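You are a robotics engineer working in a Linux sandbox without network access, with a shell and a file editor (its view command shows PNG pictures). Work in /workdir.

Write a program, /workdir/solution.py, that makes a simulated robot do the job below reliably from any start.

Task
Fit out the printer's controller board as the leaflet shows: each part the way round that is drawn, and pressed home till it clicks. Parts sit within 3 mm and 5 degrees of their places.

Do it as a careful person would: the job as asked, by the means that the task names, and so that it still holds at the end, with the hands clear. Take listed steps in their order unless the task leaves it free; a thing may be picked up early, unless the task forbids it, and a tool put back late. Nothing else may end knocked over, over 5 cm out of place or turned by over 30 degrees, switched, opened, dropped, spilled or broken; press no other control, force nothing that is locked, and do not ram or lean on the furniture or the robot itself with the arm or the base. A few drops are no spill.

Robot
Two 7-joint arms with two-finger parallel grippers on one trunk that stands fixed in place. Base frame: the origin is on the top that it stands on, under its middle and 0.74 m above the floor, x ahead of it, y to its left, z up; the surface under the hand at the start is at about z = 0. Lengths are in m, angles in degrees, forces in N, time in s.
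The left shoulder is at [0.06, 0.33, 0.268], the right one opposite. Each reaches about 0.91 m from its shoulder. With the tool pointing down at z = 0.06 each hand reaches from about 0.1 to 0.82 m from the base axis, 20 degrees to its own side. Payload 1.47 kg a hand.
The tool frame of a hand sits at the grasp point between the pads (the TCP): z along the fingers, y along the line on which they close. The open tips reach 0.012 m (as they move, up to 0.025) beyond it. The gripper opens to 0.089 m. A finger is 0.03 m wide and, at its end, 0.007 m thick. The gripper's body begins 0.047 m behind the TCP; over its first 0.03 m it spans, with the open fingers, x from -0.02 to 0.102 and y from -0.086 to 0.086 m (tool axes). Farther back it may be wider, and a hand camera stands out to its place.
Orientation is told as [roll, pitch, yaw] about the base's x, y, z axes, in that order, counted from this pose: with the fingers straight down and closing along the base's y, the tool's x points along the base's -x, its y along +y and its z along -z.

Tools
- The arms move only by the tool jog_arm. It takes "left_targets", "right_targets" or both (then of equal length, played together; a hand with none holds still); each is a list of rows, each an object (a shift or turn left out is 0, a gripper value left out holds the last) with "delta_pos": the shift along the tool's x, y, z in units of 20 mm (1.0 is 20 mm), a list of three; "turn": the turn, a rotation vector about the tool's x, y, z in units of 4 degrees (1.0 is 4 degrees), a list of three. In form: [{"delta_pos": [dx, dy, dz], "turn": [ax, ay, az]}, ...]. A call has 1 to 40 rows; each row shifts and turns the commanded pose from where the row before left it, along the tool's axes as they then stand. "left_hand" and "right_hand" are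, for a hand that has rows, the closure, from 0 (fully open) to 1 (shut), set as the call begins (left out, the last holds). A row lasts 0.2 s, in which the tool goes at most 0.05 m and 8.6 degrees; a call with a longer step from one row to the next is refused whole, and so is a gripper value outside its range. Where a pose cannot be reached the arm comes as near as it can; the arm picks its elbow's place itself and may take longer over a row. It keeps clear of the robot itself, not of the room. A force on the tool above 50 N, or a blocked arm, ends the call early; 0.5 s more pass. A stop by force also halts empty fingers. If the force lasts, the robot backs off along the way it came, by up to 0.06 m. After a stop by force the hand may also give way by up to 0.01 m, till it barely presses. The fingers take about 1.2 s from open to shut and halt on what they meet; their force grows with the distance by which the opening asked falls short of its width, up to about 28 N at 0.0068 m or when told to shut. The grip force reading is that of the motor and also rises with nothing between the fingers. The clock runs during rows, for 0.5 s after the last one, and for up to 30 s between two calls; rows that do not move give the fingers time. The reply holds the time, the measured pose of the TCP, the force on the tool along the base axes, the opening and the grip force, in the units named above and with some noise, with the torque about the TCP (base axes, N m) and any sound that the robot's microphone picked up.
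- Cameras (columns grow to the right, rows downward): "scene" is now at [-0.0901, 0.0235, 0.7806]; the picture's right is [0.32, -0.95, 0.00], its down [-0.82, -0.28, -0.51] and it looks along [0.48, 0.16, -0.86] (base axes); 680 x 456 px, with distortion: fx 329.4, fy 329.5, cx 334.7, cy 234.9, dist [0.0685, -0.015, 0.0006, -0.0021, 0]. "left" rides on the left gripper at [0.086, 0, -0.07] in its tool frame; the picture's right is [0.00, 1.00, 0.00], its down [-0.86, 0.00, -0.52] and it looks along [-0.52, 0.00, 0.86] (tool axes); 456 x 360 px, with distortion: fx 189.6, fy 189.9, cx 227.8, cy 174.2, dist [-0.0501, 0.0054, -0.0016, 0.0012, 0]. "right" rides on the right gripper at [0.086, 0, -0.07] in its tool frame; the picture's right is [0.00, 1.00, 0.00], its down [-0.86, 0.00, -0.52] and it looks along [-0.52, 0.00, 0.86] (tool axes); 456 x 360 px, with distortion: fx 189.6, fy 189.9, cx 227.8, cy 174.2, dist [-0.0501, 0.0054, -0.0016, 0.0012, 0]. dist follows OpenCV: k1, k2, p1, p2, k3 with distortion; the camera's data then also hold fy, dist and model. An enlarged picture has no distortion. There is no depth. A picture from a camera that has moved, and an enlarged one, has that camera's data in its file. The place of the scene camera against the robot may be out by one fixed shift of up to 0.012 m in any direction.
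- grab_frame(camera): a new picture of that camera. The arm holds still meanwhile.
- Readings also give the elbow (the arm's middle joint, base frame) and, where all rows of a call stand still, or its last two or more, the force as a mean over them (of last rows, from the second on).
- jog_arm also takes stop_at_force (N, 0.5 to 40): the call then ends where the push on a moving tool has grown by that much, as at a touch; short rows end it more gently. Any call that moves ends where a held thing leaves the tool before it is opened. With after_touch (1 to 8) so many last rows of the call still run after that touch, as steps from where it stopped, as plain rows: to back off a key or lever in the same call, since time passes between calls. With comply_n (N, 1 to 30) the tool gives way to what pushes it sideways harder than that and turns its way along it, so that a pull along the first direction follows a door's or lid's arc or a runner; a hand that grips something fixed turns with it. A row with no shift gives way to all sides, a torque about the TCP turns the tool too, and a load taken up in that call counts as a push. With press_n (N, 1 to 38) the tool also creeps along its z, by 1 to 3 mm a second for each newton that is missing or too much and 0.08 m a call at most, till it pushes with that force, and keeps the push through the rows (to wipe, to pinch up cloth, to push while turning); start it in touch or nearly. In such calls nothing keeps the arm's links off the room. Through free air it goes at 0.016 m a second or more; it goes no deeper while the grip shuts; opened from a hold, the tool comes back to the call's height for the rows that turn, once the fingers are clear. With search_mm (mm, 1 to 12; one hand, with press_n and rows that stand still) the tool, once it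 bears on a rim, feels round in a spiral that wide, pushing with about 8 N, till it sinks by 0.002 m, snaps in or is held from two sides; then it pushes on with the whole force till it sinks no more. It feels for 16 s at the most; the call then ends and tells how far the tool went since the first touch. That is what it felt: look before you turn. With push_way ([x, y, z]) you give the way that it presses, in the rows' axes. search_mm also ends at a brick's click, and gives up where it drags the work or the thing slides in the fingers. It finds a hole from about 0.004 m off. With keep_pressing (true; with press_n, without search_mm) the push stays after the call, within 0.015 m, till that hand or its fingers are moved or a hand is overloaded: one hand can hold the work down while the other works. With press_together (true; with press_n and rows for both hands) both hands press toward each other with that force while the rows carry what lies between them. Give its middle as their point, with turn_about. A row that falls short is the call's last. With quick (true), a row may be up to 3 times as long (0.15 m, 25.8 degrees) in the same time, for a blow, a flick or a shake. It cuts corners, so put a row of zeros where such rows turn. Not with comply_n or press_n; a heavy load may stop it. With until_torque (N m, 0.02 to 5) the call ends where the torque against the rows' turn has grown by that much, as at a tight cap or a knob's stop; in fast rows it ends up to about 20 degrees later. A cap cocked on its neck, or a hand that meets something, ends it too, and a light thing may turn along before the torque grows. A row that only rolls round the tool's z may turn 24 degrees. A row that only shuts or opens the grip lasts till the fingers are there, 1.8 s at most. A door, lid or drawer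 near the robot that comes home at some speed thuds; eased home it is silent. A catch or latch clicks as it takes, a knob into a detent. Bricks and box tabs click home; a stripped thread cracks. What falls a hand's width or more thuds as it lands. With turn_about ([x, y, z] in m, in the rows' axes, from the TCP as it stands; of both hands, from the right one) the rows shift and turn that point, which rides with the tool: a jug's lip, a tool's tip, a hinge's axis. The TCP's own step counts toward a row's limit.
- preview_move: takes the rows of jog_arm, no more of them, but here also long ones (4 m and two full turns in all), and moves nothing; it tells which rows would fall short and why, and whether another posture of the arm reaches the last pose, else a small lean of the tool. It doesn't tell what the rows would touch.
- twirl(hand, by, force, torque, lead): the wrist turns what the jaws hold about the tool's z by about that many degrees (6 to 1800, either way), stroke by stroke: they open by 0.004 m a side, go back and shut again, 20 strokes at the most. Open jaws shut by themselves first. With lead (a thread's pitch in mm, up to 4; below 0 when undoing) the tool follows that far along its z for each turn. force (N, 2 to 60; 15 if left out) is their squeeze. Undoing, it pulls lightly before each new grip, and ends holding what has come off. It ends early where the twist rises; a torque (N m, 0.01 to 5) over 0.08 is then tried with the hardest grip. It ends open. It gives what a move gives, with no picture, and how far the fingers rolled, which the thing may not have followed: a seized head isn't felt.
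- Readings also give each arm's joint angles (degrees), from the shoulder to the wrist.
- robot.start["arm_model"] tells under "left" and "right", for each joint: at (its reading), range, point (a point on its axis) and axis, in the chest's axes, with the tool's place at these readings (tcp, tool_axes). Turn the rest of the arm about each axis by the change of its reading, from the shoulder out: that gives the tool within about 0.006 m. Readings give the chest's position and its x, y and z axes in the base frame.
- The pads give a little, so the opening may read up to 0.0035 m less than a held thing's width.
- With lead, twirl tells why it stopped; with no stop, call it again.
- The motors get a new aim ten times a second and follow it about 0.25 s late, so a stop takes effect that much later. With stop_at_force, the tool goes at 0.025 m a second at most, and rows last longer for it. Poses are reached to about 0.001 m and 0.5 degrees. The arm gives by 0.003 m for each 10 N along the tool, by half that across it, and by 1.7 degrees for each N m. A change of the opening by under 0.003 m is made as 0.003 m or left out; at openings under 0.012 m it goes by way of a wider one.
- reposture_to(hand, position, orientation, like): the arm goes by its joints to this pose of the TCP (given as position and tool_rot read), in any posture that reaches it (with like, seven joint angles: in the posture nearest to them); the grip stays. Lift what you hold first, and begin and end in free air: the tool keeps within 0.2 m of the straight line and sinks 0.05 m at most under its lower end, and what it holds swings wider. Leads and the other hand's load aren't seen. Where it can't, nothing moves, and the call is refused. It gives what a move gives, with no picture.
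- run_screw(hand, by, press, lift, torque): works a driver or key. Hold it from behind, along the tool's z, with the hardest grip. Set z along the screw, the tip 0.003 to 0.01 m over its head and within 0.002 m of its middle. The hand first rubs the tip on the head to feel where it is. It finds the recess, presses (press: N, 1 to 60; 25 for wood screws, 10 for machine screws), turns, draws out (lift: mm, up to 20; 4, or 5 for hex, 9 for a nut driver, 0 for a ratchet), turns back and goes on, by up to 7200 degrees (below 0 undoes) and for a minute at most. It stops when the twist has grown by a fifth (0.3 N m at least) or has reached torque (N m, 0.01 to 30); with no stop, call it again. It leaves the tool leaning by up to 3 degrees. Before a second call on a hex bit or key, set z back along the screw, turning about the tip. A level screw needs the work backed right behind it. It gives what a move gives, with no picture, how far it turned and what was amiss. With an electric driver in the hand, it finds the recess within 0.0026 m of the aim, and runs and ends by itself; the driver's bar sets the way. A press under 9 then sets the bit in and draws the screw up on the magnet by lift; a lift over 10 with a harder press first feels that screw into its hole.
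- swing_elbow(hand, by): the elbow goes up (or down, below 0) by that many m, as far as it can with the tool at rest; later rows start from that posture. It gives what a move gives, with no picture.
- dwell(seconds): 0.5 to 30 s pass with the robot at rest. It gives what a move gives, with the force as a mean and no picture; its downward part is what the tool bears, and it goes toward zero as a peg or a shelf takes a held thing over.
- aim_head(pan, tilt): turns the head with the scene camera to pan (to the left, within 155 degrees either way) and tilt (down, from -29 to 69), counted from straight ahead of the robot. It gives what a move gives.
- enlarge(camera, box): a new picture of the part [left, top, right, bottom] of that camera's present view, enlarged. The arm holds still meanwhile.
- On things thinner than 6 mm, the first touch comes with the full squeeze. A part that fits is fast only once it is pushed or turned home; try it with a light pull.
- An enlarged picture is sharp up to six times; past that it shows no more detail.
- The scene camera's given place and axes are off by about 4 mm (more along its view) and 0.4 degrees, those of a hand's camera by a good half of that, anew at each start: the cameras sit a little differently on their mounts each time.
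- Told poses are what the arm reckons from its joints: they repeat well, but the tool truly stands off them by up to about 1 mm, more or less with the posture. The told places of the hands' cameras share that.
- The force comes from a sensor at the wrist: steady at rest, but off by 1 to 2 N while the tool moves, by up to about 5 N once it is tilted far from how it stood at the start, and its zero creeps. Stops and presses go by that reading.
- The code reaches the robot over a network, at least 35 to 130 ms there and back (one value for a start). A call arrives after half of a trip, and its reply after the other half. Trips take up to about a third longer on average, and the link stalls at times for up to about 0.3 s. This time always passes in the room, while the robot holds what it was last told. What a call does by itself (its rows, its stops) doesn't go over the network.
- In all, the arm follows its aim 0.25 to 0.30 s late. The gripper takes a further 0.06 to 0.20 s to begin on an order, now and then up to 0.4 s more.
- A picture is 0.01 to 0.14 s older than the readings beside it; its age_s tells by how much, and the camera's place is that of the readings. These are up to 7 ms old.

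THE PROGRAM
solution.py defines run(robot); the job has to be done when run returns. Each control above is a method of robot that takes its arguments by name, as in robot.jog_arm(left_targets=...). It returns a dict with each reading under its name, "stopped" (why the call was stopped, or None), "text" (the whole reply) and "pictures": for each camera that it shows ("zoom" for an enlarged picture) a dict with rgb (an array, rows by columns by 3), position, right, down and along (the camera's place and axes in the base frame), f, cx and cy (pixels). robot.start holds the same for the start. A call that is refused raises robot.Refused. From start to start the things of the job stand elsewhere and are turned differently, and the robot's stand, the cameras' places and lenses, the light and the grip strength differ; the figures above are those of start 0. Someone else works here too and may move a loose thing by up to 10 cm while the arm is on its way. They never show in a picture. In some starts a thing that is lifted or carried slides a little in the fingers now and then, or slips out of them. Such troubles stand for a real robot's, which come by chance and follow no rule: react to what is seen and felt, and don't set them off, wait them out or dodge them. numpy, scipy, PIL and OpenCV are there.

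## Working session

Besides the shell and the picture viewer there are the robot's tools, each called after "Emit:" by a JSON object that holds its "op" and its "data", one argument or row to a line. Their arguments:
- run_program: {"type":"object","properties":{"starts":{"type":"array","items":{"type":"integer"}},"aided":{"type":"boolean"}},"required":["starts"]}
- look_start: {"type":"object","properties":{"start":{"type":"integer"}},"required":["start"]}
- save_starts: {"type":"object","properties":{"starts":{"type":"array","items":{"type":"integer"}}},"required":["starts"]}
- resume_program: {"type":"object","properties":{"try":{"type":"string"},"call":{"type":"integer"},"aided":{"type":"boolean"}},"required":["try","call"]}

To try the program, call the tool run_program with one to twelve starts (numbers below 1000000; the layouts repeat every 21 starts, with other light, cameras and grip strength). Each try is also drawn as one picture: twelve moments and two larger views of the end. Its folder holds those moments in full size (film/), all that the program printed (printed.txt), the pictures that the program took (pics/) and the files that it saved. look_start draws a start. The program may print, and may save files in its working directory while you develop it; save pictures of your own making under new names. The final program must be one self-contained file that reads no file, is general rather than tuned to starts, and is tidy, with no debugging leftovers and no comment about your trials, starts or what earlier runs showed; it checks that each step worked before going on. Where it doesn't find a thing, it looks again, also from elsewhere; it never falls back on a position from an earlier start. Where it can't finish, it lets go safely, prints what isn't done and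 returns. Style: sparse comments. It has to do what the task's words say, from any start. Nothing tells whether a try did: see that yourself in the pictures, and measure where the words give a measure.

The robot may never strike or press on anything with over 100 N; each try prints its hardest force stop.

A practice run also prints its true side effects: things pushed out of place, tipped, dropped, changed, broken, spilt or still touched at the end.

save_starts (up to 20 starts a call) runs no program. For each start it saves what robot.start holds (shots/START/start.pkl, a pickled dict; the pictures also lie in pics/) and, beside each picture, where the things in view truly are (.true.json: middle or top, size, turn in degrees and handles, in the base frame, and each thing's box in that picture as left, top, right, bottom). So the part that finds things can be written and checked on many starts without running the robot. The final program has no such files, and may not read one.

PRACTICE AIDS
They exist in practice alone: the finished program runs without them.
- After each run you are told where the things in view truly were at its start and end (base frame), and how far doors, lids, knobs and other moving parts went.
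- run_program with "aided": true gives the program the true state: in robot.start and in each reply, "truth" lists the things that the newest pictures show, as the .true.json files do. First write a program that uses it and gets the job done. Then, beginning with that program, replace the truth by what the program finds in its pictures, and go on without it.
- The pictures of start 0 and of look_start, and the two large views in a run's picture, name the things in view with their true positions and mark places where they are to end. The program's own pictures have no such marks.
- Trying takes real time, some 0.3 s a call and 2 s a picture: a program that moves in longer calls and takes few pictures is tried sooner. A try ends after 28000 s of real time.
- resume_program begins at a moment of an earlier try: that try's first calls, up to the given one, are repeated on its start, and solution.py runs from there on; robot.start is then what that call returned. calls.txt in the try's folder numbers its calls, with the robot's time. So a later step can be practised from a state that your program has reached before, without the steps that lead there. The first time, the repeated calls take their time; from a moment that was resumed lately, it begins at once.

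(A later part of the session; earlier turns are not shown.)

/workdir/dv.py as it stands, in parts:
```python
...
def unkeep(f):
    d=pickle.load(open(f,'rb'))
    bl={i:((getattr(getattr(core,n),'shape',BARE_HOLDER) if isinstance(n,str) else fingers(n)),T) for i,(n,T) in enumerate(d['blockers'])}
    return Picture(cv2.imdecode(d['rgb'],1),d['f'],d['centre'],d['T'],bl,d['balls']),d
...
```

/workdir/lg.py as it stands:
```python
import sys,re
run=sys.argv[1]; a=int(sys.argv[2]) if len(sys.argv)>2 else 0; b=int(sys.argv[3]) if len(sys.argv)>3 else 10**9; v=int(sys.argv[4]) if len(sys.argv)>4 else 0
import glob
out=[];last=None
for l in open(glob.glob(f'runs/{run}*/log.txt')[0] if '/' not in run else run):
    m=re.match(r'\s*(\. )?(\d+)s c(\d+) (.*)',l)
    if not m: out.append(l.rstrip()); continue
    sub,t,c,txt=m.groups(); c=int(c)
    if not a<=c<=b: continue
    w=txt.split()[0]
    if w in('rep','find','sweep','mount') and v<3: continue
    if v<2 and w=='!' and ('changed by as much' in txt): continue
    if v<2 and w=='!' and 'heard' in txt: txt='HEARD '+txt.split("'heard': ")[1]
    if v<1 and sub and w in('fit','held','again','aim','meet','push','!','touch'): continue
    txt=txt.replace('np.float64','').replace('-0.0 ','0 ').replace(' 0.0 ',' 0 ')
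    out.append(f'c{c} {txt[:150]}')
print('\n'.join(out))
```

```bash
cd /workdir && python lg.py 019_start0 59 150 1 | cut -c1-170 | head -70; echo; python lg.py 019_start5 71 139 1 | cut -c1-170 | tail -42
```

```text
c59 == fuse 0 real 311
c59 way fuse [335.2 175.2 2.4] right open 30.00 18.00 tilt 0.00
c62 again fuse 1.50 1.00 [-0.3 -0.1 -0.1 0.4 0.1 0.1]
c64 fit fuse 0.86 [0 -0.3 -0.9 -0.2 0 -0.1]
c66 touch [0.2 0.6 -0.3 0.2 0 0.0] -0.67 -0.12 [-0.5 -0.3 0.8]
c68 shut right fuse 18.40 for 18.00 F [27.8] [-0.1 -0.8 3.1] [0.3 -0.4 -0.7 0 0.1 0.1]
c70 held fuse stayed 1.51 1.00 slid 1.45 [-2.5 -0.1 3.3 -0.2 -2.7 -0.1]
c70 fit fuse 0.91 [0.1 0.1 0 0.1 0 -0.4]
c72 held fuse stayed 1.44 1.00 slid 1.45 [-0.5 0 0.7 0 -0.5 0.1]
c72 fit fuse 0.99 [0.0 0 0.1 0.2 0.1 -0.1]
c76 fit fuse 0.81 [0 0.5 0.1 0.4 0.5 0.0]
c78 fit fuse 0.81 [0.9 -0.1 -0.2 -0.1 0.2 -0.2]
c78 meet [1.2 0.3 0.9 -0.5 0.2 0.6]
c81 shut left fuse 5.50 for 5.00 F [26.6] [-0.2 0.9 0.1] [0.0 -0.4 0.4 -0.4 0 0.3]
c84 held fuse stayed 0.37 0.84 slid 0.41 [-1.1 0.2 2.1 0.4 0.9 -0.2]
c84 fit fuse 0.90 [0.3 -0.3 0 0.8 -0.1 0.4]
c86 held fuse stayed 0.58 0.84 slid 0.61 [-1.6 0.1 2.2 -0.1 1.2 0.1]
c86 fit fuse 1.00 [0.1 0.1 -0.1 0 -1.2 -0.5]
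c87 again board 1.84 0.89 [-0.3 2.5 2.0 0.8 1.4 1.1]
c87 fit board 0.80 [-0.2 -0.1 -0.1 0 -0.1 -0.1]
c89 held fuse stayed 0.68 0.84 slid 0.66 [-3.0 0.1 3.1 0.5 -0.5 -0.2]
c89 fit fuse 0.97 [0.1 0 -0.2 0.9 -0.5 0.4]
c89 fit board 0.81 [0.0 0 0.1 0.1 0 -0.0]
c89 fit board 0.93 [-0.2 -0.1 0 0 0 -0.1]
c92 aim [0.0 0.5 -0.3 0.2 0.1 -0.1]
c93 touch fuse left [-0.5 -0.5 -7.1 -0.3 -0.1 -0.1] travel 6.50 [-0.4 0.3 0.1] 0
c94 searched [0.1 0 -2.8 -0.6 0.8 -1.1] [4.8 -0.7 8.2] 0
c95 push 10 [0.9 2.1 7.7] 0.00 0
c96 push 17 [-1.4 0.4 19.7] -0.10 0
c97 in fuse left [0.1 0.1 -2.7 -0.3 0.5 -0.2] 0
c102 proud fuse 5.57 True [0.2 0.7 -5.6 -0.1 0.2 -0.2]
c103 TROUBLE the fuse does not click home
c105 way fuse [291.1 405.1 52.4] left open 17.00 5.00 tilt 0.17
c107 again fuse -0.03 0.32 [28.4 -11.5 0.1 -67.6 -65.5 -72.2]
c107 TROUBLE the fuse is not where it was
c107 search fuse [291.1 405.1 0.0] 36
c115 search fuse [211.1 365.1 0.0] 10
c124 search fuse [291.1 325.1 0.0] 4
c132 search fuse [171.1 445.1 0.0] 1
c140 search fuse [251.1 485.1 0.0] 0

c107 TROUBLE reposture_to was refused: it found no way there; nothing moved
c108 TROUBLE reposture_to was refused: it found no way there; nothing moved
c109 ! jog_arm None {'right hand out of reach, approached as far as the arm can': 'row 1 (row 1: the arm is stretched; short by 0.019 m and 0 degrees)'}
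c110 ! jog_arm None {'right hand out of reach, approached as far as the arm can': 'row 1 (row 1: the arm is stretched; short by 0.019 m and 0 degrees)'}
c111 ! jog_arm None {'right hand out of reach, approached as far as the arm can': 'row 1 (row 1: the arm is stretched; short by 0.02 m and 0 degrees)'}
c111 while withdrawing a pose is out of reach
c111 TROUBLE reposture_to was refused: it found no way there; nothing moved
c112 ! jog_arm None {'right hand out of reach, approached as far as the arm can': 'row 1 (row 1: the arm is stretched; short by 0.02 m and 0 degrees)'}
c113 ! jog_arm None {'right hand out of reach, approached as far as the arm can': 'row 1 (row 1: the arm is stretched; short by 0.02 m and 0 degrees)'}
c114 ! jog_arm None {'right hand out of reach, approached as far as the arm can': 'row 1 (row 1: the arm is stretched; short by 0.02 m and 0 degrees)'}
c114 while withdrawing a pose is out of reach
c114 TROUBLE reposture_to was refused: it found no way there; nothing moved
c115 ! jog_arm None {'right hand out of reach, approached as far as the arm can': 'row 1 (row 1: the arm is stretched; short by 0.02 m and 0 degrees)'}
c116 ! jog_arm None {'right hand out of reach, approached as far as the arm can': 'row 1 (row 1: the arm is stretched; short by 0.02 m and 0 degrees)'}
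c117 ! jog_arm None {'right hand out of reach, approached as far as the arm can': 'row 1 (row 1: the arm is stretched; short by 0.02 m and 0 degrees)'}
c117 while withdrawing a pose is out of reach
c117 TROUBLE reposture_to was refused: it found no way there; nothing moved
c118 ! jog_arm None {'right hand out of reach, approached as far as the arm can': 'row 1 (row 1: the arm is stretched; short by 0.02 m and 0 degrees)'}
c119 ! jog_arm None {'right hand out of reach, approached as far as the arm can': 'row 1 (row 1: the arm is stretched; short by 0.02 m and 0 degrees)'}
c120 ! jog_arm None {'right hand out of reach, approached as far as the arm can': 'row 1 (row 1: the arm is stretched; short by 0.02 m and 0 degrees)'}
c120 while withdrawing a pose is out of reach
c120 TROUBLE reposture_to was refused: it found no way there; nothing moved
c121 ! jog_arm None {'right hand out of reach, approached as far as the arm can': 'row 1 (row 1: the arm is stretched; short by 0.02 m and 0 degrees)'}
c122 ! jog_arm None {'right hand out of reach, approached as far as the arm can': 'row 1 (row 1: the arm is stretched; short by 0.02 m and 0 degrees)'}
c123 ! jog_arm None {'right hand out of reach, approached as far as the arm can': 'row 1 (row 1: the arm is stretched; short by 0.02 m and 0 degrees)'}
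c123 while withdrawing a pose is out of reach
c123 TROUBLE reposture_to was refused: it found no way there; nothing moved
c124 ! jog_arm None {'right hand out of reach, approached as far as the arm can': 'row 1 (row 1: the arm is stretched; short by 0.02 m and 0 degrees)'}
c125 ! jog_arm None {'right hand out of reach, approached as far as the arm can': 'row 1 (row 1: the arm is stretched; short by 0.02 m and 0 degrees)'}
c126 ! jog_arm None {'right hand out of reach, approached as far as the arm can': 'row 1 (row 1: the arm is stretched; short by 0.02 m and 0 degrees)'}
c126 while withdrawing a pose is out of reach
c126 TROUBLE reposture_to was refused: it found no way there; nothing moved
c127 ! jog_arm None {'right hand out of reach, approached as far as the arm can': 'row 1 (row 1: the arm is stretched; short by 0.02 m and 0 degrees)'}
c128 ! jog_arm None {'right hand out of reach, approached as far as the arm can': 'row 1 (row 1: the arm is stretched; short by 0.02 m and 0 degrees)'}
c129 ! jog_arm None {'right hand out of reach, approached as far as the arm can': 'row 1 (row 1: the arm is stretched; short by 0.02 m and 0 degrees)'}
c129 while withdrawing a pose is out of reach
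c129 GIVEUP reposture_to was refused: it found no way there; nothing moved
c129 lay relay [235.0 -220.0 0.0]
c133 held relay stayed 1.05 0.90 slid 1.36 [-3.4 -0.1 4.8 0.1 0.6 0.2]
c133 fit relay 0.82 [0.0 -0.1 0 0.2 0 -0.3]
c139 == pillar 0 real 580
c139 way pillar [74.3 64.5 18.2] right open 26.58 14.58 tilt 0.02
```

```bash
cd /workdir && cat x7.py; cat t25.py; cat dv.py; ls runs | tail -12
```

```text
def run(robot):
    import traceback
    rig = Rig(robot); rng = np.random.default_rng(int(robot.start['left_position'][0] * 1e4)); out = []
    get_ready(rig)
    def leg(arm, stop):
        T = forward(arm.hand, stop); q0 = arm.q
        turn = Rotation.from_matrix(T[:3, :3] @ DOWN).as_euler('xyz', degrees=True)
        rec = dict(hand=arm.hand, q0=q0, q=stop, other=arm.other.q, room=float(arm.space().hand_room(T, arm.width)))
        try:
            rig.call('reposture_to', hand=arm.hand, position=T[:3, 3].tolist(), orientation=turn.tolist(), like=stop.tolist())
            rec.update(ok=True, got=arm.q)
        except Trouble as e:
            n = int(min(38, np.abs(stop - q0).max() / 3 + 2)); path = forward(arm.hand, np.linspace(q0, stop, n + 1)[1:])
            rec.update(ok=False, why=str(e))
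            if np.abs(stop - q0).max() < 70:
                try:
                    rec['stopped'] = arm.jog(path, stop_at_force=None) if False else arm.jog(path)
                    rec.update(got=arm.q, err=diff(T, arm.T), text=rig.read['text'][:0])
                except Trouble as e2: rec['jogfail'] = str(e2)
        out.append(rec); pickle.dump(out, open('o.pkl', 'wb'))
        if not rec['ok'] and 'got' not in rec or np.abs(arm.q - stop).max() > 25: raise Trouble('leg')
    def reposture(self, q):
        start = self.q
        for legs in range(1, 9):
            stops = np.linspace(start, q, legs + 1)
            paths = forward(self.hand, np.linspace(stops[:-1], stops[1:], 9))[..., :3, 3]
            if norm(paths - np.linspace(paths[0], paths[-1], 9)).max() < 0.12 and (np.minimum(paths[0], paths[-1]) - paths)[..., 2].max() < 0.03: break
        for stop in stops[1:]: leg(self, stop)
    Arm.reposture = reposture
    n = 0
    while _D['t'] < 520:
        arm = rig.arms[int(_D['t'] > 280)]
        r = rng.choice([rng.uniform(0.14, 0.27), rng.uniform(0.27, 0.62), rng.uniform(0.62, 0.73)], p=[.45, .25, .3])
        a = rng.uniform(-80, 40) if arm.hand == 'left' else rng.uniform(15, 90)
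        tilt = 0 if rng.random() < 0.75 else rng.uniform(-45, 45)
        T = pose(rot(2, rng.uniform(0, 360)) @ DOWN @ rot(1, tilt), SHOULDER[arm.hand] * (1, 1, 0) + r * rot(2, a)[:, 0] + rng.uniform(0.09, 0.13) * Z)
        space = arm.space(); path = approach(space, T, 0.02, 0.07)
        qs = None if path is None or space.hand_room(T, 0.02) < 0.015 else space.stance(path, arm.q, 0.02)
        if qs is None: continue
        try:
            arm.travel(qs[-1]); n += 1
            if tilt == 0 and n % 2:
                side = unit(np.cross(T[:3, 3] - SHOULDER[arm.hand], Z)); lat = lambda P: ((arm.T[:3, 3] - P[:3, 3]) * 1000) @ np.array([np.cross(Z, side), side, Z]).T
                mode = 'AB'[n // 2 % 2]; hover = shifted(T, 0.009 * Z); aim = shifted(T, 0.004 * Z)
                if mode == 'A':
                    arm.go(hover, still=2); e0 = lat(hover); arm.go(aim, tolerance=0.35)
                else:
                    hover = shifted(hover, 0.004 * side); arm.go(hover, still=2); e0 = lat(hover)
                    arm.move(shifted(aim, 0.0025 * Z + 0.0015 * side)); arm.move(aim)
                e1 = lat(aim); arm.jog([shifted(T, h * MM * Z) for h in (3, 2, 1, 0)]); 
                note('pos', mode, arm.hand, r * 1000, e0, e1, lat(T), diff(T, arm.T)[3:])
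                arm.back_off(0.07)
        except Trouble as e: note('TROUBLE', e)
    note('END real', int(time.time() - _D['t0']))
from dv import *
np.set_printoptions(precision=0,suppress=True,linewidth=170)
R=[r for f in glob.glob('runs/020*/o.pkl') for r in pickle.load(open(f,'rb'))]
print(len(R),sum(r['ok'] for r in R))
for r in R:
    if not r['ok']:
        T=forward(r['hand'],r['q']); print(r['hand'][0],r['q0'],r['q'],'z',int(T[2,3]*1e3),'room',int(r['room']*1e3),r['why'][26:40],'|',(r['got']-r['q']) if 'got' in r else '', np.abs(r['err']).max().round(1) if 'err' in r else '',r.get('stopped') or '')
Q=np.array([r['q'] for r in R if r['ok']]); print(Q.min(0),Q.max(0)); print(np.sort(Q[:,5])[:20],np.sort(Q[:,3])[:10],np.sort(Q[:,3])[-10:])
D=np.array([np.abs(r['got']-r['q']).max() for r in R if r['ok']]); print(np.percentile(D,[50,90,99,100]))
from core import *
import pickle,time
core_quiet=1
def mk(p):
    R=Rotation.from_matrix(np.array([p['right'],p['down'],p['along']]).T).as_matrix()
    return Picture(np.ascontiguousarray(p['rgb']),p['f'],(p['cx'],p['cy']),pose(R,p['position']),{},np.zeros((0,4)))
def draw(pic,items,centre=None,half=0.022,size=330,text=None):
    if centre is None: centre=apply(items[0][1],items[0][0].middle)
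    c=pic.project(centre); k=size/(2*half/pic.pixel(centre))
    M=np.array([[k,0,size/2-k*c[0]],[0,k,size/2-k*c[1]]])
    im=cv2.warpAffine(np.ascontiguousarray(pic.rgb[...,::-1]),M,(size,size),flags=cv2.INTER_CUBIC)
    for sh,T in items:
        pts,uv,n,l=pic.outline(sh,T); ok=pic.shows(pts)
        for p in uv[ok]*k+M[:,2]: cv2.circle(im,tuple(np.round(p*16).astype(int)),12,(255,0,255),-1,cv2.LINE_AA,4)
    if text: cv2.putText(im,text,(3,14),0,0.45,(0,255,255),1,cv2.LINE_AA)
    return im
def sheet(ims,name,cols=4):
    ims=list(ims)
    while len(ims)%cols: ims.append(np.zeros_like(ims[0]))
    cv2.imwrite(name,np.vstack([np.hstack(ims[i:i+cols]) for i in range(0,len(ims),cols)]),[1,90])
def survey(s):
    o=pickle.load(open(f'runs/012_start{s}/o.pkl','rb'))
    seen={}
    for r in o:
        for t in r['truth']: seen[(t['name'],tuple(t['centre']))]=t
    pic=stitch([mk(r['pictures']['zoom']) for r in o[1:10]])
    pic.balls=np.vstack([np.array(MAST[:5])*MM]+[b for h in HANDS for b in (column_balls(h),arm_balls(h,np.array([-105,0,0,105,0,75,0.])))])
    return pic,list(seen.values())
KINDS={k.name:k for k in STEPS+[BOARD,HOLDER,LEAFLET]}
NM={'motor driver':'driver','blue fuse':'fuse','yellow relay':'relay','radio module':'radio','memory card':'card','controller board':'board'}
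import glob,json,core
def unkeep(f):
    d=pickle.load(open(f,'rb'))
    bl={i:((getattr(getattr(core,n),'shape',BARE_HOLDER) if isinstance(n,str) else fingers(n)),T) for i,(n,T) in enumerate(d['blockers'])}
    return Picture(cv2.imdecode(d['rgb'],1),d['f'],d['centre'],d['T'],bl,d['balls']),d
def truth(s):
    th={}
    for f in glob.glob(f'shots/{s%21}/pics/*.true.json'):
        for t in json.load(open(f))['things']: th[(t['name'],tuple(t['centre']))]=dict(t,name=NM.get(t['name'],t['name']))
    return list(th.values())
def overview(s):
    f=sorted(glob.glob(f'runs/*_start{s}/k*_overview.pkl'))
    return unkeep(f[-1])[0] if f else survey(s)[0]
class FakeRig(Rig):
    def __init__(self): self.things=[]

class FakeRobot:
    def __init__(self,s): self.start=pickle.load(open(f'shots/{s%21}/start.pkl','rb'))
def world(s):
    rig=Rig(FakeRobot(s)); rig.things=[Thing(KINDS[n],T) for n,T in pickle.load(open(f'tmp/world{s}.pkl','rb'))]
    tr=truth(s); off=[x for x in tr if x['name']=='board'][0]['centre']-rig.all(BOARD)[0].middle
    pic=overview(s); pic.blockers={t:(t.shape,t.T) for t in rig.things}; rig.bare=bare_places(rig,pic)
    for t in rig.things:
        t.T=shifted(t.T,off*(1,1,0)); r=min(t.kind.rests+[CARD_SLOT]*(t.kind is CARD),key=lambda r:norm(r[2,:3]-t.T[2,:3])); t.T[2,3]=r[2,3]
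    for x in tr:
        K=KINDS.get(x['name'])
        if K and missing(rig,K) and not any(norm((t.middle-x['centre'])[:2])<0.025 for t in rig.things): rig.things.append(Thing(K,flat(*x['centre'][:2],x['yaw'])@K.usual[0]))
    for a in rig.arms: setq(a,PARK)
    return rig
def setq(a,q):
    T=forward(a.hand,q); a.rig.read.update({a.hand+'_joint angles':q,a.hand+'_position':T[:3,3],a.hand+'_tool_rot':Rotation.from_matrix(T[:3,:3]@DOWN).as_euler('xyz',degrees=True),a.hand+'_width':0.03})
import os
if 'SHOW' not in os.environ: core.show=core.keep=lambda *a,**k:None
os.environ.setdefault('LOG','tmp/dv.log')
016_start3
017_start3
018_start3
019_start0
019_start3
019_start4
019_start5
019_start7
019_start8
020_start14
020_start5
020_start8
```

```bash
cd /workdir && ls runs/019_start0 | head -20; ls runs/019_start0 | grep -E "k00(8|9)|k010" ; ls runs/019_start0/pics | sed -n 1,200p | grep png | awk 'NR>25 && NR<50' | tr '\n' ' '; sed -n 93,108p runs/019_start0/calls.txt | cut -c1-220; grep -n -i fuse runs/019_start0/*.txt | grep -v log.txt | cut -c1-250 | head
```

```text
calls.txt
film
film.png
k0021_overview.pkl
k0026_pick_driver.pkl
k0034_held_driver.pkl
k0036_held_driver.pkl
k0039_meet_driver.pkl
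k0041_take_driver.pkl
k0046_held_driver.pkl
k0053_held_driver.pkl
k0064_pick_fuse.pkl
k0070_held_fuse.pkl
k0072_held_fuse.pkl
k0076_meet_fuse.pkl
k0078_take_fuse.pkl
k0084_held_fuse.pkl
k0086_held_fuse.pkl
k0087_board.pkl
k0089_held_fuse.pkl
k0084_held_fuse.pkl
k0086_held_fuse.pkl
k0087_board.pkl
k0089_held_fuse.pkl
k0089_seat_fuse.pkl
k0107_gone_fuse.pkl
089_zoom.png 097_zoom.png 099_zoom.png 104_zoom.png 106_zoom.png 113_zoom.png 115_zoom.png 116_zoom.png 119_zoom.png 139_zoom.png 143_zoom.png 144_zoom.png 145_zoom.png 146_zoom.png 147_zoom.png 148_zoom.png 152_zoom.png 153_zoom.png 154_zoom.png 155_zoom.png 156_zoom.png 157_zoom.png 161_zoom.png 162_zoom.png 93 159.0 s jog_arm
94 176.2 s jog_arm
95 177.5 s jog_arm
96 179.0 s jog_arm
97 180.7 s jog_arm
98 182.0 s jog_arm
99 182.9 s jog_arm
100 183.9 s jog_arm
101 185.2 s jog_arm
102 187.1 s jog_arm
103 188.5 s jog_arm
104 190.0 s jog_arm
105 191.5 s jog_arm
106 193.3 s reposture_to
107 193.5 s enlarge
108 196.1 s reposture_to
```

```bash
cd /workdir && python - <<'E'
import cv2,numpy as np,glob
from dv import *
a,_=unkeep('runs/019_start0/k0089_seat_fuse.pkl'); b,_=unkeep('runs/019_start0/k0107_gone_fuse.pkl')
print(a.rgb.shape,b.rgb.shape)
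ims=[cv2.resize(p.rgb[...,::-1],(760,600),interpolation=cv2.INTER_CUBIC) for p in (a,b)]
cv2.imwrite('tmp/a.jpg',np.hstack(ims))
E
```

```text
(360, 456, 3) (360, 456, 3)
```

View /workdir/tmp/a.jpg

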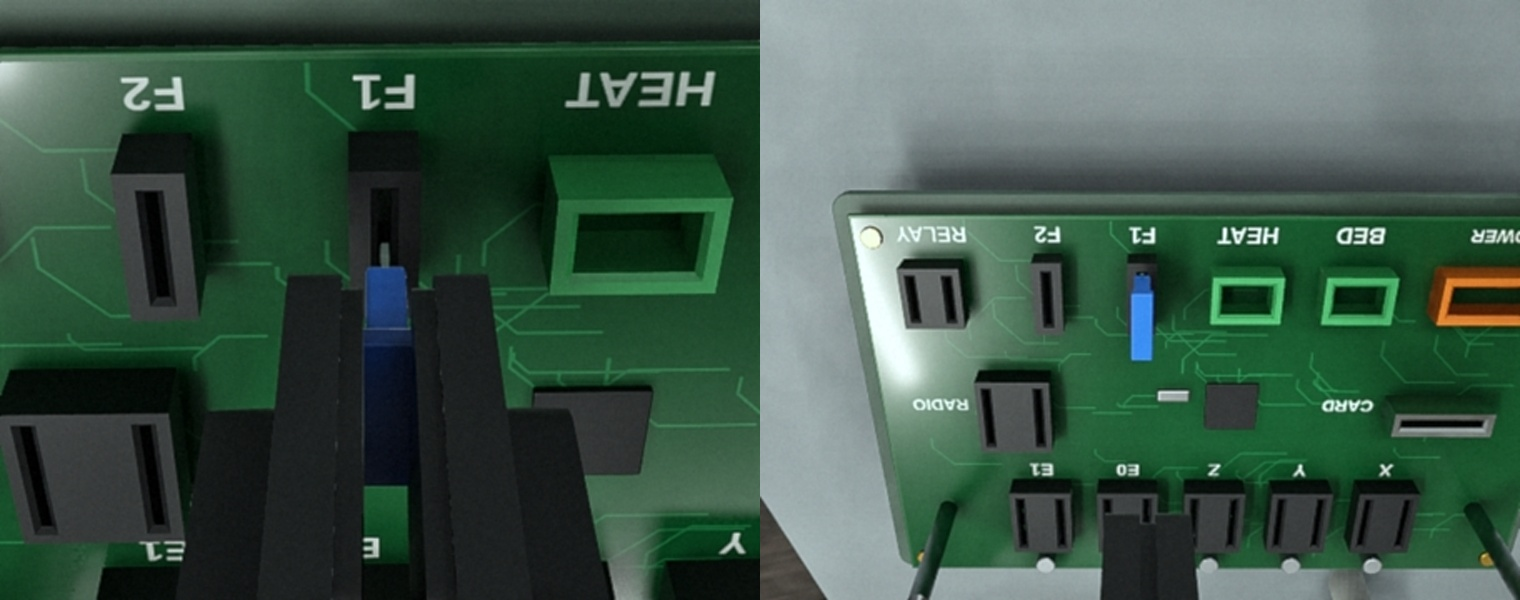

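```bash
cd /workdir && python lg.py 019_start0 21 59 1 | cut -c1-170 | tail -22; echo; python lg.py 019_start3 21 70 1 | cut -c1-170 | head -30; echo; python lg.py 019_start3 457 530 0 | cut -c1-170;  echo; python lg.py 019_start8 21 455 0 | grep -v search | cut -c1-170 | head -50
```

```text
c41 fit driver 0.80 [0.6 1.4 0.5 -0.9 0.6 -1.3]
c41 meet [1.4 -0.6 1.6 -2.3 -0.1 -0.2]
c43 shut left driver 14.10 for 13.40 F [28.3] [0.1 0.8 0.7] [-0.1 -0.4 -0.3 0.1 -0.2 0.3]
c46 held driver stayed 0.86 0.92 slid 0.98 [-0.6 0.2 3.9 -0.1 12.1 -0.2]
c46 fit driver 0.61 [-0.3 0.1 0.2 -1.3 1.4 -3.0]
c47 TROUBLE reposture_to was refused: it found no way there; nothing moved
c48 TROUBLE reposture_to was refused: it found no way there; nothing moved
c48 TROUBLE reposture_to was refused: it found no way there; nothing moved
c48 TROUBLE reposture_to was refused: it found no way there; nothing moved
c48 TROUBLE reposture_to was refused: it found no way there; nothing moved
c48 TROUBLE reposture_to was refused: it found no way there; nothing moved
c48 TROUBLE reposture_to was refused: it found no way there; nothing moved
c48 TROUBLE reposture_to was refused: it found no way there; nothing moved
c48 TROUBLE reposture_to was refused: it found no way there; nothing moved
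c48 TROUBLE reposture_to was refused: it found no way there; nothing moved
c48 TROUBLE reposture_to was refused: it found no way there; nothing moved
c48 GIVEUP reposture_to was refused: it found no way there; nothing moved
c48 lay driver [265.0 -130.0 0.0]
c53 held driver stayed 0.36 0.90 slid 0.87 [-0.1 0.1 2.7 0.4 6.2 -0.1]
c53 fit driver 0.87 [0.1 -0.1 -0.1 -0.3 0.2 0.2]
c59 == fuse 0 real 311
c59 way fuse [335.2 175.2 2.4] right open 30.00 18.00 tilt 0.00

c21 missing [] 50
c21 == radio 0 real 143
c21 way radio [189.2 65.3 7.8] right open 26.50 14.50 tilt 0.05
c24 again radio 1.23 1.00 [-6.1 2.5 -0.5 -0.1 -0.3 -0.9]
c26 fit radio 0.41 [0.0 -0.2 -0.1 -0.6 -0.1 -0.3]
c31 shut right radio 0.00 for 14.50 F [22.4] [0.2 0.1 0.2] [-0.1 -0.6 0.4 0 -0.1 -0.0]
c31 TROUBLE the fingers did not close on the radio
c32 way radio [190.6 71.7 7.3] right open 26.50 14.50 tilt 0.91
c34 again radio -0.65 1.00 [-21.6 14.9 0.6 0.3 0.9 22.0]
c34 TROUBLE the radio is not where it was
c35 search radio [190.6 71.7 0.0] 36
c43 way radio [129.2 98.4 8.2] right open 26.50 14.50 tilt 0.22
c45 again radio 1.15 1.00 [-0.1 -0.2 -1.2 0.2 0.2 -0.4]
c47 fit radio 0.76 [0.1 -0.2 -0.6 0.1 0.1 0.1]
c52 shut right radio 14.80 for 14.50 F [27.9] [-0.2 -0.2 2.0] [-0.4 -0.4 -0.5 0 0 -0.1]
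c54 held radio stayed 0.88 0.70 slid 0.65 [-6.9 0.1 4.3 0 -31.3 0.1]
c54 fit radio 0.74 [-0.2 -0.5 0.4 -0.8 0.5 -0.1]
c56 held radio stayed 0.74 0.71 slid 0.71 [0.4 0.1 -0.5 0.4 -0.5 -0.2]
c56 fit radio 0.75 [0 0 0 0.3 0.2 0.0]
c57 again board 1.57 0.64 [0.9 -0.3 2.4 0.1 -0.2 0.1]
c57 fit board 0.88 [-0.1 -0.3 -0.8 -0.3 0.1 0.0]
c59 held radio stayed 0.74 0.71 slid 0.72 [0.5 0.1 -0.7 0 -1.7 0.1]
c59 fit radio 0.75 [0 -0.1 0 -1.1 0.8 -0.1]
c59 fit board 0.86 [0 0 0.1 0 0.1 -0.0]
c59 fit board 0.90 [-0.5 0.2 -0.3 0 0 0.2]
c60 aim [0.1 0.2 -0.2 0.1 -0.3 0.1]
c61 touch radio right [-0.4 -0.4 -7.1 -0.2 0.1 0.0] travel 6.00 [-0.2 -0.1 0.3] 0
c62 ! jog_arm stopped in row 3 (right hand): it sank and bears again, or is held from two sides; the commanded pose is now t {}
c62 searched [-1.7 3.3 -5.1 1.3 1.5 -0.8] [-0.4 -0.1 1.0] 0
c62 TROUBLE the radio does not go in

c457 == card 0 real 1154
c462 card [(0.87), (-0.01)] [0.1 -0.9 -0.2 0 -0.4 0.1]
c462 way card [330.3 2.2 20.5] left open 14.12 2.12 tilt 1.04
c472 shut left card 2.00 for 2.12 F [24.5] [0.6 0.2 -0.2] [0.3 0.1 0.4 0.2 -0.2 0.0]
c483 touch card left [0.1 0.1 -9.7 0.3 0 0.4] travel 10.00 [-0.6 -0.3 0.7] 0
c484 searched [-0.7 -0.3 -2.8 0 0.2 0.4] [0.2 -0.2 0.4] 0
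c487 in card left [-0.5 -0.3 0.7 0 0 0.5] 1
c490 FITTED card [('memory card', [0.382, 0.32, 0.058], -133.0, 2)] [381.5 319.7 59.2] -133.49
c490 == narrow terminal 0 real 1253
c490 way narrow terminal [352.6 136.1 6.6] left open 28.02 16.02 tilt 0.00
c497 shut left narrow terminal 16.40 for 16.02 F [27.5] [0.2 0.8 0.1] [-0.2 0 -0.4 -0.1 -0.3 0.2]
c508 shut right narrow terminal 16.40 for 16.00 F [28.0] [-0.5 0.1 0.5] [-0.1 -0.1 -0.1 -0.2 0.1 0.2]
c513 TROUBLE reposture_to was refused: it found no way there; nothing moved
c514 TROUBLE reposture_to was refused: it found no way there; nothing moved
c515 TROUBLE reposture_to was refused: it found no way there; nothing moved
c515 TROUBLE reposture_to was refused: it found no way there; nothing moved
c515 TROUBLE reposture_to was refused: it found no way there; nothing moved
c515 TROUBLE reposture_to was refused: it found no way there; nothing moved
c515 TROUBLE reposture_to was refused: it found no way there; nothing moved
c515 TROUBLE reposture_to was refused: it found no way there; nothing moved
c515 TROUBLE reposture_to was refused: it found no way there; nothing moved
c515 TROUBLE reposture_to was refused: it found no way there; nothing moved
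c515 TROUBLE reposture_to was refused: it found no way there; nothing moved
c515 GIVEUP reposture_to was refused: it found no way there; nothing moved
c515 lay narrow terminal [325.0 -205.0 -0.2]
c529 END real 1400

c21 missing [] 48
c21 == narrow terminal 0 real 132
c21 way narrow terminal [378.1 77.9 6.7] right open 28.00 16.00 tilt 0.00
c29 shut right narrow terminal 16.50 for 16.00 F [27.8] [0.3 0.1 0.4] [0.2 -0.2 0.2 0 0.1 -0.1]
c32 TROUBLE reposture_to was refused: it found no way there; nothing moved
c32 TROUBLE reposture_to was refused: it found no way there; nothing moved
c32 TROUBLE reposture_to was refused: it found no way there; nothing moved
c44 shut left narrow terminal 14.00 for 14.00 F [27.5] [0.3 1.3 0.2] [0.2 0 -0.3 0.2 -0.3 -0.2]
c55 touch narrow terminal left [-0.3 -0.2 -1.4 0.2 0 -0.3] travel 7.00 [-0.2 0 0.6] 0
c58 in narrow terminal left [-0.3 -0.2 -2.1 0.1 -0.1 -0.3] 0
c63 proud narrow terminal 1.41 True [0.3 -0.7 -1.4 0 0.1 0.1]
c67 pressed narrow terminal 1.11 1
c69 FITTED narrow terminal [('narrow terminal', [0.317, 0.235, 0.054], 49.0, 0)] [317.7 234.9 53.9] 48.54
c69 == relay 0 real 325
c69 way relay [137.1 -40.2 7.5] left open 35.00 23.00 tilt 0.00
c78 shut left relay 22.70 for 23.00 F [28.0] [-0.1 -0.4 0.1] [0.4 0.2 0 0 -0.2 -0.2]
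c80 lay relay [299.0 -179.0 7.7]
c86 way relay [310.1 -189.8 5.6] left open 35.03 23.03 tilt 0.00
c95 shut left relay 23.20 for 23.03 F [28.3] [0.0 0.1 0.4] [1.0 0.2 -0.3 0.2 0.1 0.1]
c107 shut right relay 22.70 for 23.00 F [28.2] [0.6 -2.7 2.3] [0.1 -0.2 -0.3 0.1 0.1 -0.1]
c121 touch relay right [0.4 -0.3 -3.3 -0.2 0 0.2] travel 7.00 [-0.1 -0.2 0.8] 0
c124 in relay right [0.4 -1.1 -5.2 -0.2 0.1 0.2] 0
c124 TROUBLE the relay does not go in
c141 touch relay right [-0.4 -0.5 1.5 -0.3 -0.1 0.3] travel 7.00 [0.0 0 -0.2] 0
c142 in relay right [-3.3 0.7 9.8 -0.3 -0.8 0.4] 0
c147 proud relay -3.81 False [0.3 0.6 3.8 -0.2 -0.1 -0.2]
c148 TROUBLE the relay does not click home
c149 way relay [222.7 126.6 60.1] right open 28.00 16.00 tilt 0.58
c151 TROUBLE the relay is not where it was
c254 TROUBLE no relay is to be seen
c349 TROUBLE no relay is to be seen
c435 TROUBLE no relay is to be seen
c448 TROUBLE there is no way to take up a relay
c448 TROUBLE there is no way to take up a relay
c448 TROUBLE there is no way to take up a relay
c448 TROUBLE there is no way to take up a relay
c448 TROUBLE there is no way to take up a relay
c448 GIVEUP there is no way to take up a relay
c448 == fuse 0 real 1089
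c448 way fuse [196.4 277.1 2.4] right open 30.00 18.00 tilt 0.00
c449 TROUBLE reposture_to was refused: it found no way there; nothing moved
c449 way fuse [196.4 277.1 2.4] right open 30.00 18.00 tilt 0.00
c449 TROUBLE reposture_to was refused: it found no way there; nothing moved
c449 way fuse [196.4 277.1 2.4] right open 30.00 18.00 tilt 0.00
c449 TROUBLE reposture_to was refused: it found no way there; nothing moved
c449 way fuse [196.4 277.1 2.4] right open 30.00 18.00 tilt 0.00
c449 TROUBLE reposture_to was refused: it found no way there; nothing moved
c449 way fuse [196.4 277.1 2.4] right open 30.00 18.00 tilt 0.00
c449 TROUBLE reposture_to was refused: it found no way there; nothing moved
c449 way fuse [196.4 277.1 2.4] left open 30.00 18.00 tilt 0.00
```

```bash
cd /workdir && python lg.py 019_start4 21 431 0 | grep -v " search " | cut -c1-170 | head -90
```

```text
c21 missing [] 46
c21 == pillar 0 real 140
c21 way pillar [346.8 377.4 18.1] left open 26.55 14.55 tilt 0.18
c32 shut left pillar 14.30 for 14.55 F [28.2] [0.1 0.5 0.1] [0.6 -0.1 -0.3 0.2 0.2 -0.2]
c46 touch pillar left [1.2 -0.9 -22.9 0.1 0.1 -0.3] travel 47.00 [1.1 0.3 -0.3] 0
c49 in pillar left [1.4 -0.7 -13.5 0.1 -0.7 -0.4] 0
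c54 proud pillar 0.00 True [0.7 0.1 0 0.2 0.1 -0.1]
c56 pressed pillar 0.20 0
c58 FITTED pillar [('pillar', [0.436, 0.332, 0.06], 176.0, 0)] [436.6 330.9 59.9] 31.49
c58 == pillar 1 real 304
c58 way pillar [278.1 78.5 18.2] left open 26.55 14.55 tilt 0.13
c65 shut left pillar 14.70 for 14.55 F [28.1] [-0.1 -0.1 0.2] [-0.3 0 0.4 0.4 0.1 0.1]
c77 touch pillar left [1.3 -0.1 -25.1 -0.3 0.3 -0.0] travel 47.00 [3.4 -0.2 -0.1] 0
c80 in pillar left [2.0 0.3 -12.8 0.4 -0.5 0.1] 0
c85 proud pillar 2.98 True [-0.3 -0.5 -3.0 -0.1 0 0.0]
c93 pressed pillar 6.78 0
c95 proud pillar 2.98 True [0.3 -0.2 -3.0 0 -0.2 0.0]
c103 pressed pillar 7.58 0
c105 proud pillar 3.08 True [0.6 0 -3.1 0.1 0 0.0]
c113 pressed pillar 5.78 0
c114 TROUBLE the pillar does not click home
c115 way pillar [590.7 247.4 57.0] left open 26.55 14.55 tilt 0.19
c121 shut left pillar 14.70 for 14.55 F [28.2] [0.0 -0.1 -0.1] [0.0 -0.3 0.4 -0.1 0.2 0.2]
c130 touch pillar left [0.7 0.1 -2.0 0.1 0.3 -0.2] travel 47.00 [0.3 0 0.6] 0
c133 in pillar left [1.2 0.5 -2.9 0.1 0.2 -0.2] 0
c138 proud pillar 2.89 True [0.1 0.6 -2.9 -0.1 -0.3 -0.0]
c146 pressed pillar 4.89 0
c148 proud pillar 3.09 True [-0.3 0.3 -3.1 0.2 0.1 -0.1]
c156 pressed pillar 5.69 0
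c158 proud pillar 2.79 True [0.0 1.1 -2.8 -0.1 -0.3 0.2]
c164 pressed pillar 3.99 0
c165 TROUBLE the pillar does not click home
c166 way pillar [590.3 246.9 57.1] left open 26.58 14.58 tilt 0.23
c173 shut left pillar 14.30 for 14.58 F [27.7] [0.1 0.2 0.4] [0.3 -0.1 -0.3 0.1 0.1 0.1]
c184 touch pillar left [0.4 0.8 -12.3 0.1 0.1 0.3] travel 47.00 [5.5 0.6 -2.2] 0
c187 in pillar left [1.6 0.3 -3.5 0.1 -0.5 0.4] 0
c192 proud pillar 3.71 True [0.6 0 -3.7 0.2 0.2 0.0]
c197 pressed pillar 4.01 0
c199 proud pillar 4.01 True [0.8 0 -4.0 0.2 0.1 -0.1]
c204 pressed pillar 3.81 0
c206 proud pillar 3.81 True [0.5 0 -3.8 0.1 0.1 0.1]
c214 pressed pillar 4.71 0
c215 TROUBLE the pillar does not click home
c216 way pillar [590.1 247.3 56.2] left open 26.58 14.58 tilt 1.50
c222 shut left pillar 14.30 for 14.58 F [27.9] [0.3 0.2 0.0] [0.5 0.1 0.2 -0.2 0 -0.0]
c233 touch pillar left [0.0 0.3 -1.5 0 -0.3 0.1] travel 47.00 [0.9 -0.5 0.5] 0
c236 in pillar left [0.3 -0.1 -2.7 -0.1 -0.4 0.0] 0
c241 proud pillar 3.22 True [0.5 -0.6 -3.2 -0.2 0.3 0.1]
c249 pressed pillar 2.92 0
c251 TROUBLE stopped in row 2 (left hand): the held thing left the tool; the commanded pose is now the measured one
c252 way pillar [590.3 247.5 56.8] left open 26.55 14.55 tilt 0.30
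c258 shut left pillar 14.30 for 14.55 F [28.1] [0.1 0.5 0.0] [0.3 0.1 -0.4 0.4 -0.2 -0.1]
c269 touch pillar left [-0.5 -0.3 -1.0 0.1 0 0.0] travel 47.00 [0.5 -0.1 1.6] 0
c272 in pillar left [-0.2 -0.3 -1.8 0.2 -0.1 0.0] 0
c277 proud pillar 2.39 True [-0.1 -0.2 -2.4 0.3 -0.1 0.0]
c284 pressed pillar 2.09 0
c286 TROUBLE stopped in row 2 (left hand): the held thing left the tool; the commanded pose is now the measured one
c287 way pillar [591.1 246.6 57.6] left open 26.58 14.58 tilt 0.16
c293 shut left pillar 14.30 for 14.58 F [28.4] [0.1 0.3 0.2] [-0.4 -0.5 0 0.0 0.1 0.4]
c302 touch pillar left [-0.2 -0.2 -45.2 0 -0.3 -0.4] travel 47.00 [-0.1 -0.5 0.2] 0
c303 searched [1.9 0.3 -1.2 0.3 -1.0 -0.2] [-0.4 -0.1 0.5] 0
c306 in pillar left [1.6 -0.1 -2.3 0.2 -0.9 -0.2] 0
c311 proud pillar 2.43 True [-0.5 -0.4 -2.4 0.2 -0.1 0.1]
c320 pressed pillar 2.43 0
c322 TROUBLE stopped in row 2 (left hand): the held thing left the tool; the commanded pose is now the measured one
c323 way pillar [591.2 247.7 57.7] left open 26.55 14.55 tilt 0.15
c330 shut left pillar 14.30 for 14.55 F [27.5] [0.0 0.6 -0.3] [-0.2 0.3 0.2 -0.2 0 -0.1]
c341 touch pillar left [-0.2 0.3 -44.8 -0.4 -0.2 0.2] travel 47.00 [-0.3 0.1 0.0] 0
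c344 in pillar left [-0.2 -0.1 -29.0 0.5 0 0.1] 0
c349 proud pillar 1.13 True [0.0 0.6 -1.1 0.2 0 0.1]
c358 pressed pillar 0.93 0
c359 TROUBLE stopped in row 3 (left hand): the held thing left the tool; the commanded pose is now the measured one
c360 == fan bridge 0 real 1619
c360 way fan bridge [690.9 346.1 8.2] left open 58.00 46.00 tilt 0.14
c368 shut left fan bridge 45.50 for 46.00 F [27.8] [-0.1 0.3 0.4] [0.1 -0.1 -0.2 0.1 -0.1 -0.2]
c379 touch fan bridge left [0.6 0 -11.2 -0.2 0 0.1] travel 11.00 [-0.1 0.1 0.8] 0
c380 searched [5.9 1.8 -5.6 0.2 -1.4 -0.1] [0.3 0.5 0.8] 0
c383 in fan bridge left [6.1 1.3 -7.1 0.3 -1.5 -0.1] 0
c388 proud fan bridge -4.44 False [0.1 -0.1 4.4 0.2 0.2 -0.1]
c389 TROUBLE the fan bridge does not click home
c390 way fan bridge [507.1 285.1 84.6] left open 58.00 46.00 tilt 0.38
c400 shut left fan bridge 44.80 for 46.00 F [27.0] [-0.8 0.5 0.1] [-0.4 -0.3 -0.1 0.3 -0.1 -0.3]
c417 touch fan bridge left [-0.5 -0.2 -2.8 0.3 0 -0.0] travel 11.00 [0.4 -0.3 1.7] 0
c420 in fan bridge left [-0.2 -0.9 -4.0 -0.3 0 0.2] 0
c425 proud fan bridge 4.54 True [0.4 -0.5 -4.5 0.2 -0.1 -0.1]
c429 pressed fan bridge 5.74 1
c431 FITTED fan bridge [] [514.1 287.3 84.1] -29.20
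c431 END real 1865
```

```bash
cd /workdir && python lg.py 019_start3 52 75 3 | grep -E "rep|TROUBLE|way|!" | cut -c1-170 | head -30; echo; python lg.py 019_start0 34 48 3 | grep -E "rep" | cut -c1-170;  echo; python lg.py 019_start3 490 514 3 | grep -E " rep " | cut -c1-170; echo; python lg.py 019_start8 21 45 3 | grep -E " rep " | cut -c1-170; echo;  python lg.py 019_start5 71 107 3 | grep -E " rep " | cut -c1-170; python t25.py
```

```text
c55 rep r [70.8 29.3 -4.2 89.6 1.5 60.6 20.3] off 0.34
c61 ! jog_arm stopped in row 3 (right hand): the force on the tool changed by as much as was asked; the commanded pose now l {}
c62 ! jog_arm stopped in row 3 (right hand): it sank and bears again, or is held from two sides; the commanded pose is now t {}
c62 TROUBLE the radio does not go in
c64 rep r [71.9 28.2 -5.0 91.2 1.2 59.4 20.3] off 3.04
c72 ! jog_arm stopped in row 5 (right hand): the force on the tool changed by as much as was asked; the commanded pose now l {}
c73 ! jog_arm stopped in row 3 (right hand): it sank and bears again, or is held from two sides; the commanded pose is now t {}
c73 TROUBLE the radio does not go in
c75 rep r [64.6 27.6 4.1 92.3 -4.3 58.6 23.6] off 0.74

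c35 rep r [94.2 0.2 -60.8 136.2 41.0 43.2 -80.0] off 1.10
c37 rep l [-33.0 5.0 29.8 125.4 68.8 75.6 -26.2] off 6.31
c38 rep l [-32.6 4.4 38.9 141.7 72.7 70.3 -41.0] off 11.31
c47 rep l [38.5 -15.1 -13.8 143.6 110.7 -0.1 22.1] off 2.36
c47 TROUBLE reposture_to was refused: it found no way there; nothing moved
c48 TROUBLE reposture_to was refused: it found no way there; nothing moved
c48 TROUBLE reposture_to was refused: it found no way there; nothing moved
c48 TROUBLE reposture_to was refused: it found no way there; nothing moved
c48 TROUBLE reposture_to was refused: it found no way there; nothing moved
c48 TROUBLE reposture_to was refused: it found no way there; nothing moved
c48 TROUBLE reposture_to was refused: it found no way there; nothing moved
c48 TROUBLE reposture_to was refused: it found no way there; nothing moved
c48 TROUBLE reposture_to was refused: it found no way there; nothing moved
c48 TROUBLE reposture_to was refused: it found no way there; nothing moved
c48 TROUBLE reposture_to was refused: it found no way there; nothing moved
c48 GIVEUP reposture_to was refused: it found no way there; nothing moved

c491 rep l [19.2 -12.5 13.0 146.9 3.9 45.4 31.2] off 0.33
c500 rep l [37.8 -4.1 -14.1 148.6 106.0 49.5 20.0] off 7.90
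c502 rep r [30.7 -22.4 4.8 141.7 25.4 38.0 99.5] off 1.91
c512 rep l [7.9 -7.7 -6.2 63.0 16.0 131.8 31.4] off 1.62
c513 rep l [20.0 -12.0 0 40.0 0 150.0 29.2] off 5.00

c22 rep r [32.6 1.6 2.6 77.2 -0.7 100.3 -102.6] off 7.93
c23 rep r [45.9 15.0 4.7 114.5 -1.6 50.5 -85.0] off 2.97
c32 rep r [27.2 -20.4 19.4 131.5 10.2 28.3 -38.4] off 2.47
c33 rep r [42.8 3.0 -5.8 132.3 39.8 42.5 -76.0] off 6.04
c35 rep l [-28.3 -2.6 21.7 138.8 65.8 76.2 -36.0] off 11.95
c36 rep l [-24.3 2.9 25.5 141.7 68.9 74.0 -41.3] off 12.07

c72 rep r [45.4 14.6 2.2 115.1 -0.7 50.3 -92.4] off 1.29
c74 rep r [58.1 10.7 -9.1 120.6 2.2 48.9 -1.9] off 3.53
c76 rep r [45.7 13.9 1.5 116.0 -0.5 50.1 -92.3] off 0.73
c84 rep r [13.7 9.1 19.1 126.2 41.0 59.5 -64.0] off 0.98
c86 rep l [7.9 4.9 -8.1 73.6 35.1 113.3 71.1] off 0.59
c87 rep l [-0.4 21.6 -17.8 107.4 69.0 76.4 76.4] off 2.21
c88 rep l [10.4 17.2 -10.3 127.5 61.3 91.1 65.3] off 1.74
c100 rep l [20.6 -6.3 4.0 148.9 84.4 35.3 57.6] off 2.09
c105 rep l [40.6 -30.1 -18.1 146.3 82.4 8.9 54.7] off 1.70
c107 rep l [12.3 -34.2 7.6 147.0 8.2 -15.4 53.2] off 2.55
381 377
l [ 21. -12.  -0.  41.  -0. 150. 120.] [  0. -19.   7.  79. -56.  81. 128.] z 751 room 234 it found no wa | [ 6.  0. -3. -1. -2.  2.  1.] 0.4 
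l [ 10. -19.  14.  66. -35.  96. 112.] [  2. -26.  27.  93. -72.  43. 105.] z 807 room 184 it found no wa | [ 7.  2. -3. -0. -4.  3.  1.] 0.4 
l [-48. -27.  51. 121. -57.   6. -59.] [ -87.  -33.   70.  137. -148.  -69.  -25.] z 178 room 75 it found no wa |   
r [   4.  -16.   23.   55.  -29.   88. -134.] [ -13.  -21.   47.   70.  -56.   25. -148.] z 932 room 172 it found no wa | [ 16.   5.  -6.  -1. -14.   6.   4.] 1.4 
[-118.  -73. -144.   35. -170.  -83. -163.] [163.  61. 103. 169. 166. 150. 159.]
[-83. -83. -80. -79. -79. -76. -76. -74. -73. -72. -72. -72. -72. -71. -71. -71. -71. -71. -71. -70.] [35. 37. 37. 40. 40. 40. 43. 48. 50. 53.] [161. 162. 162. 162. 162. 162. 164. 164. 167. 169.]
[ 1.  4. 10. 27.]
```

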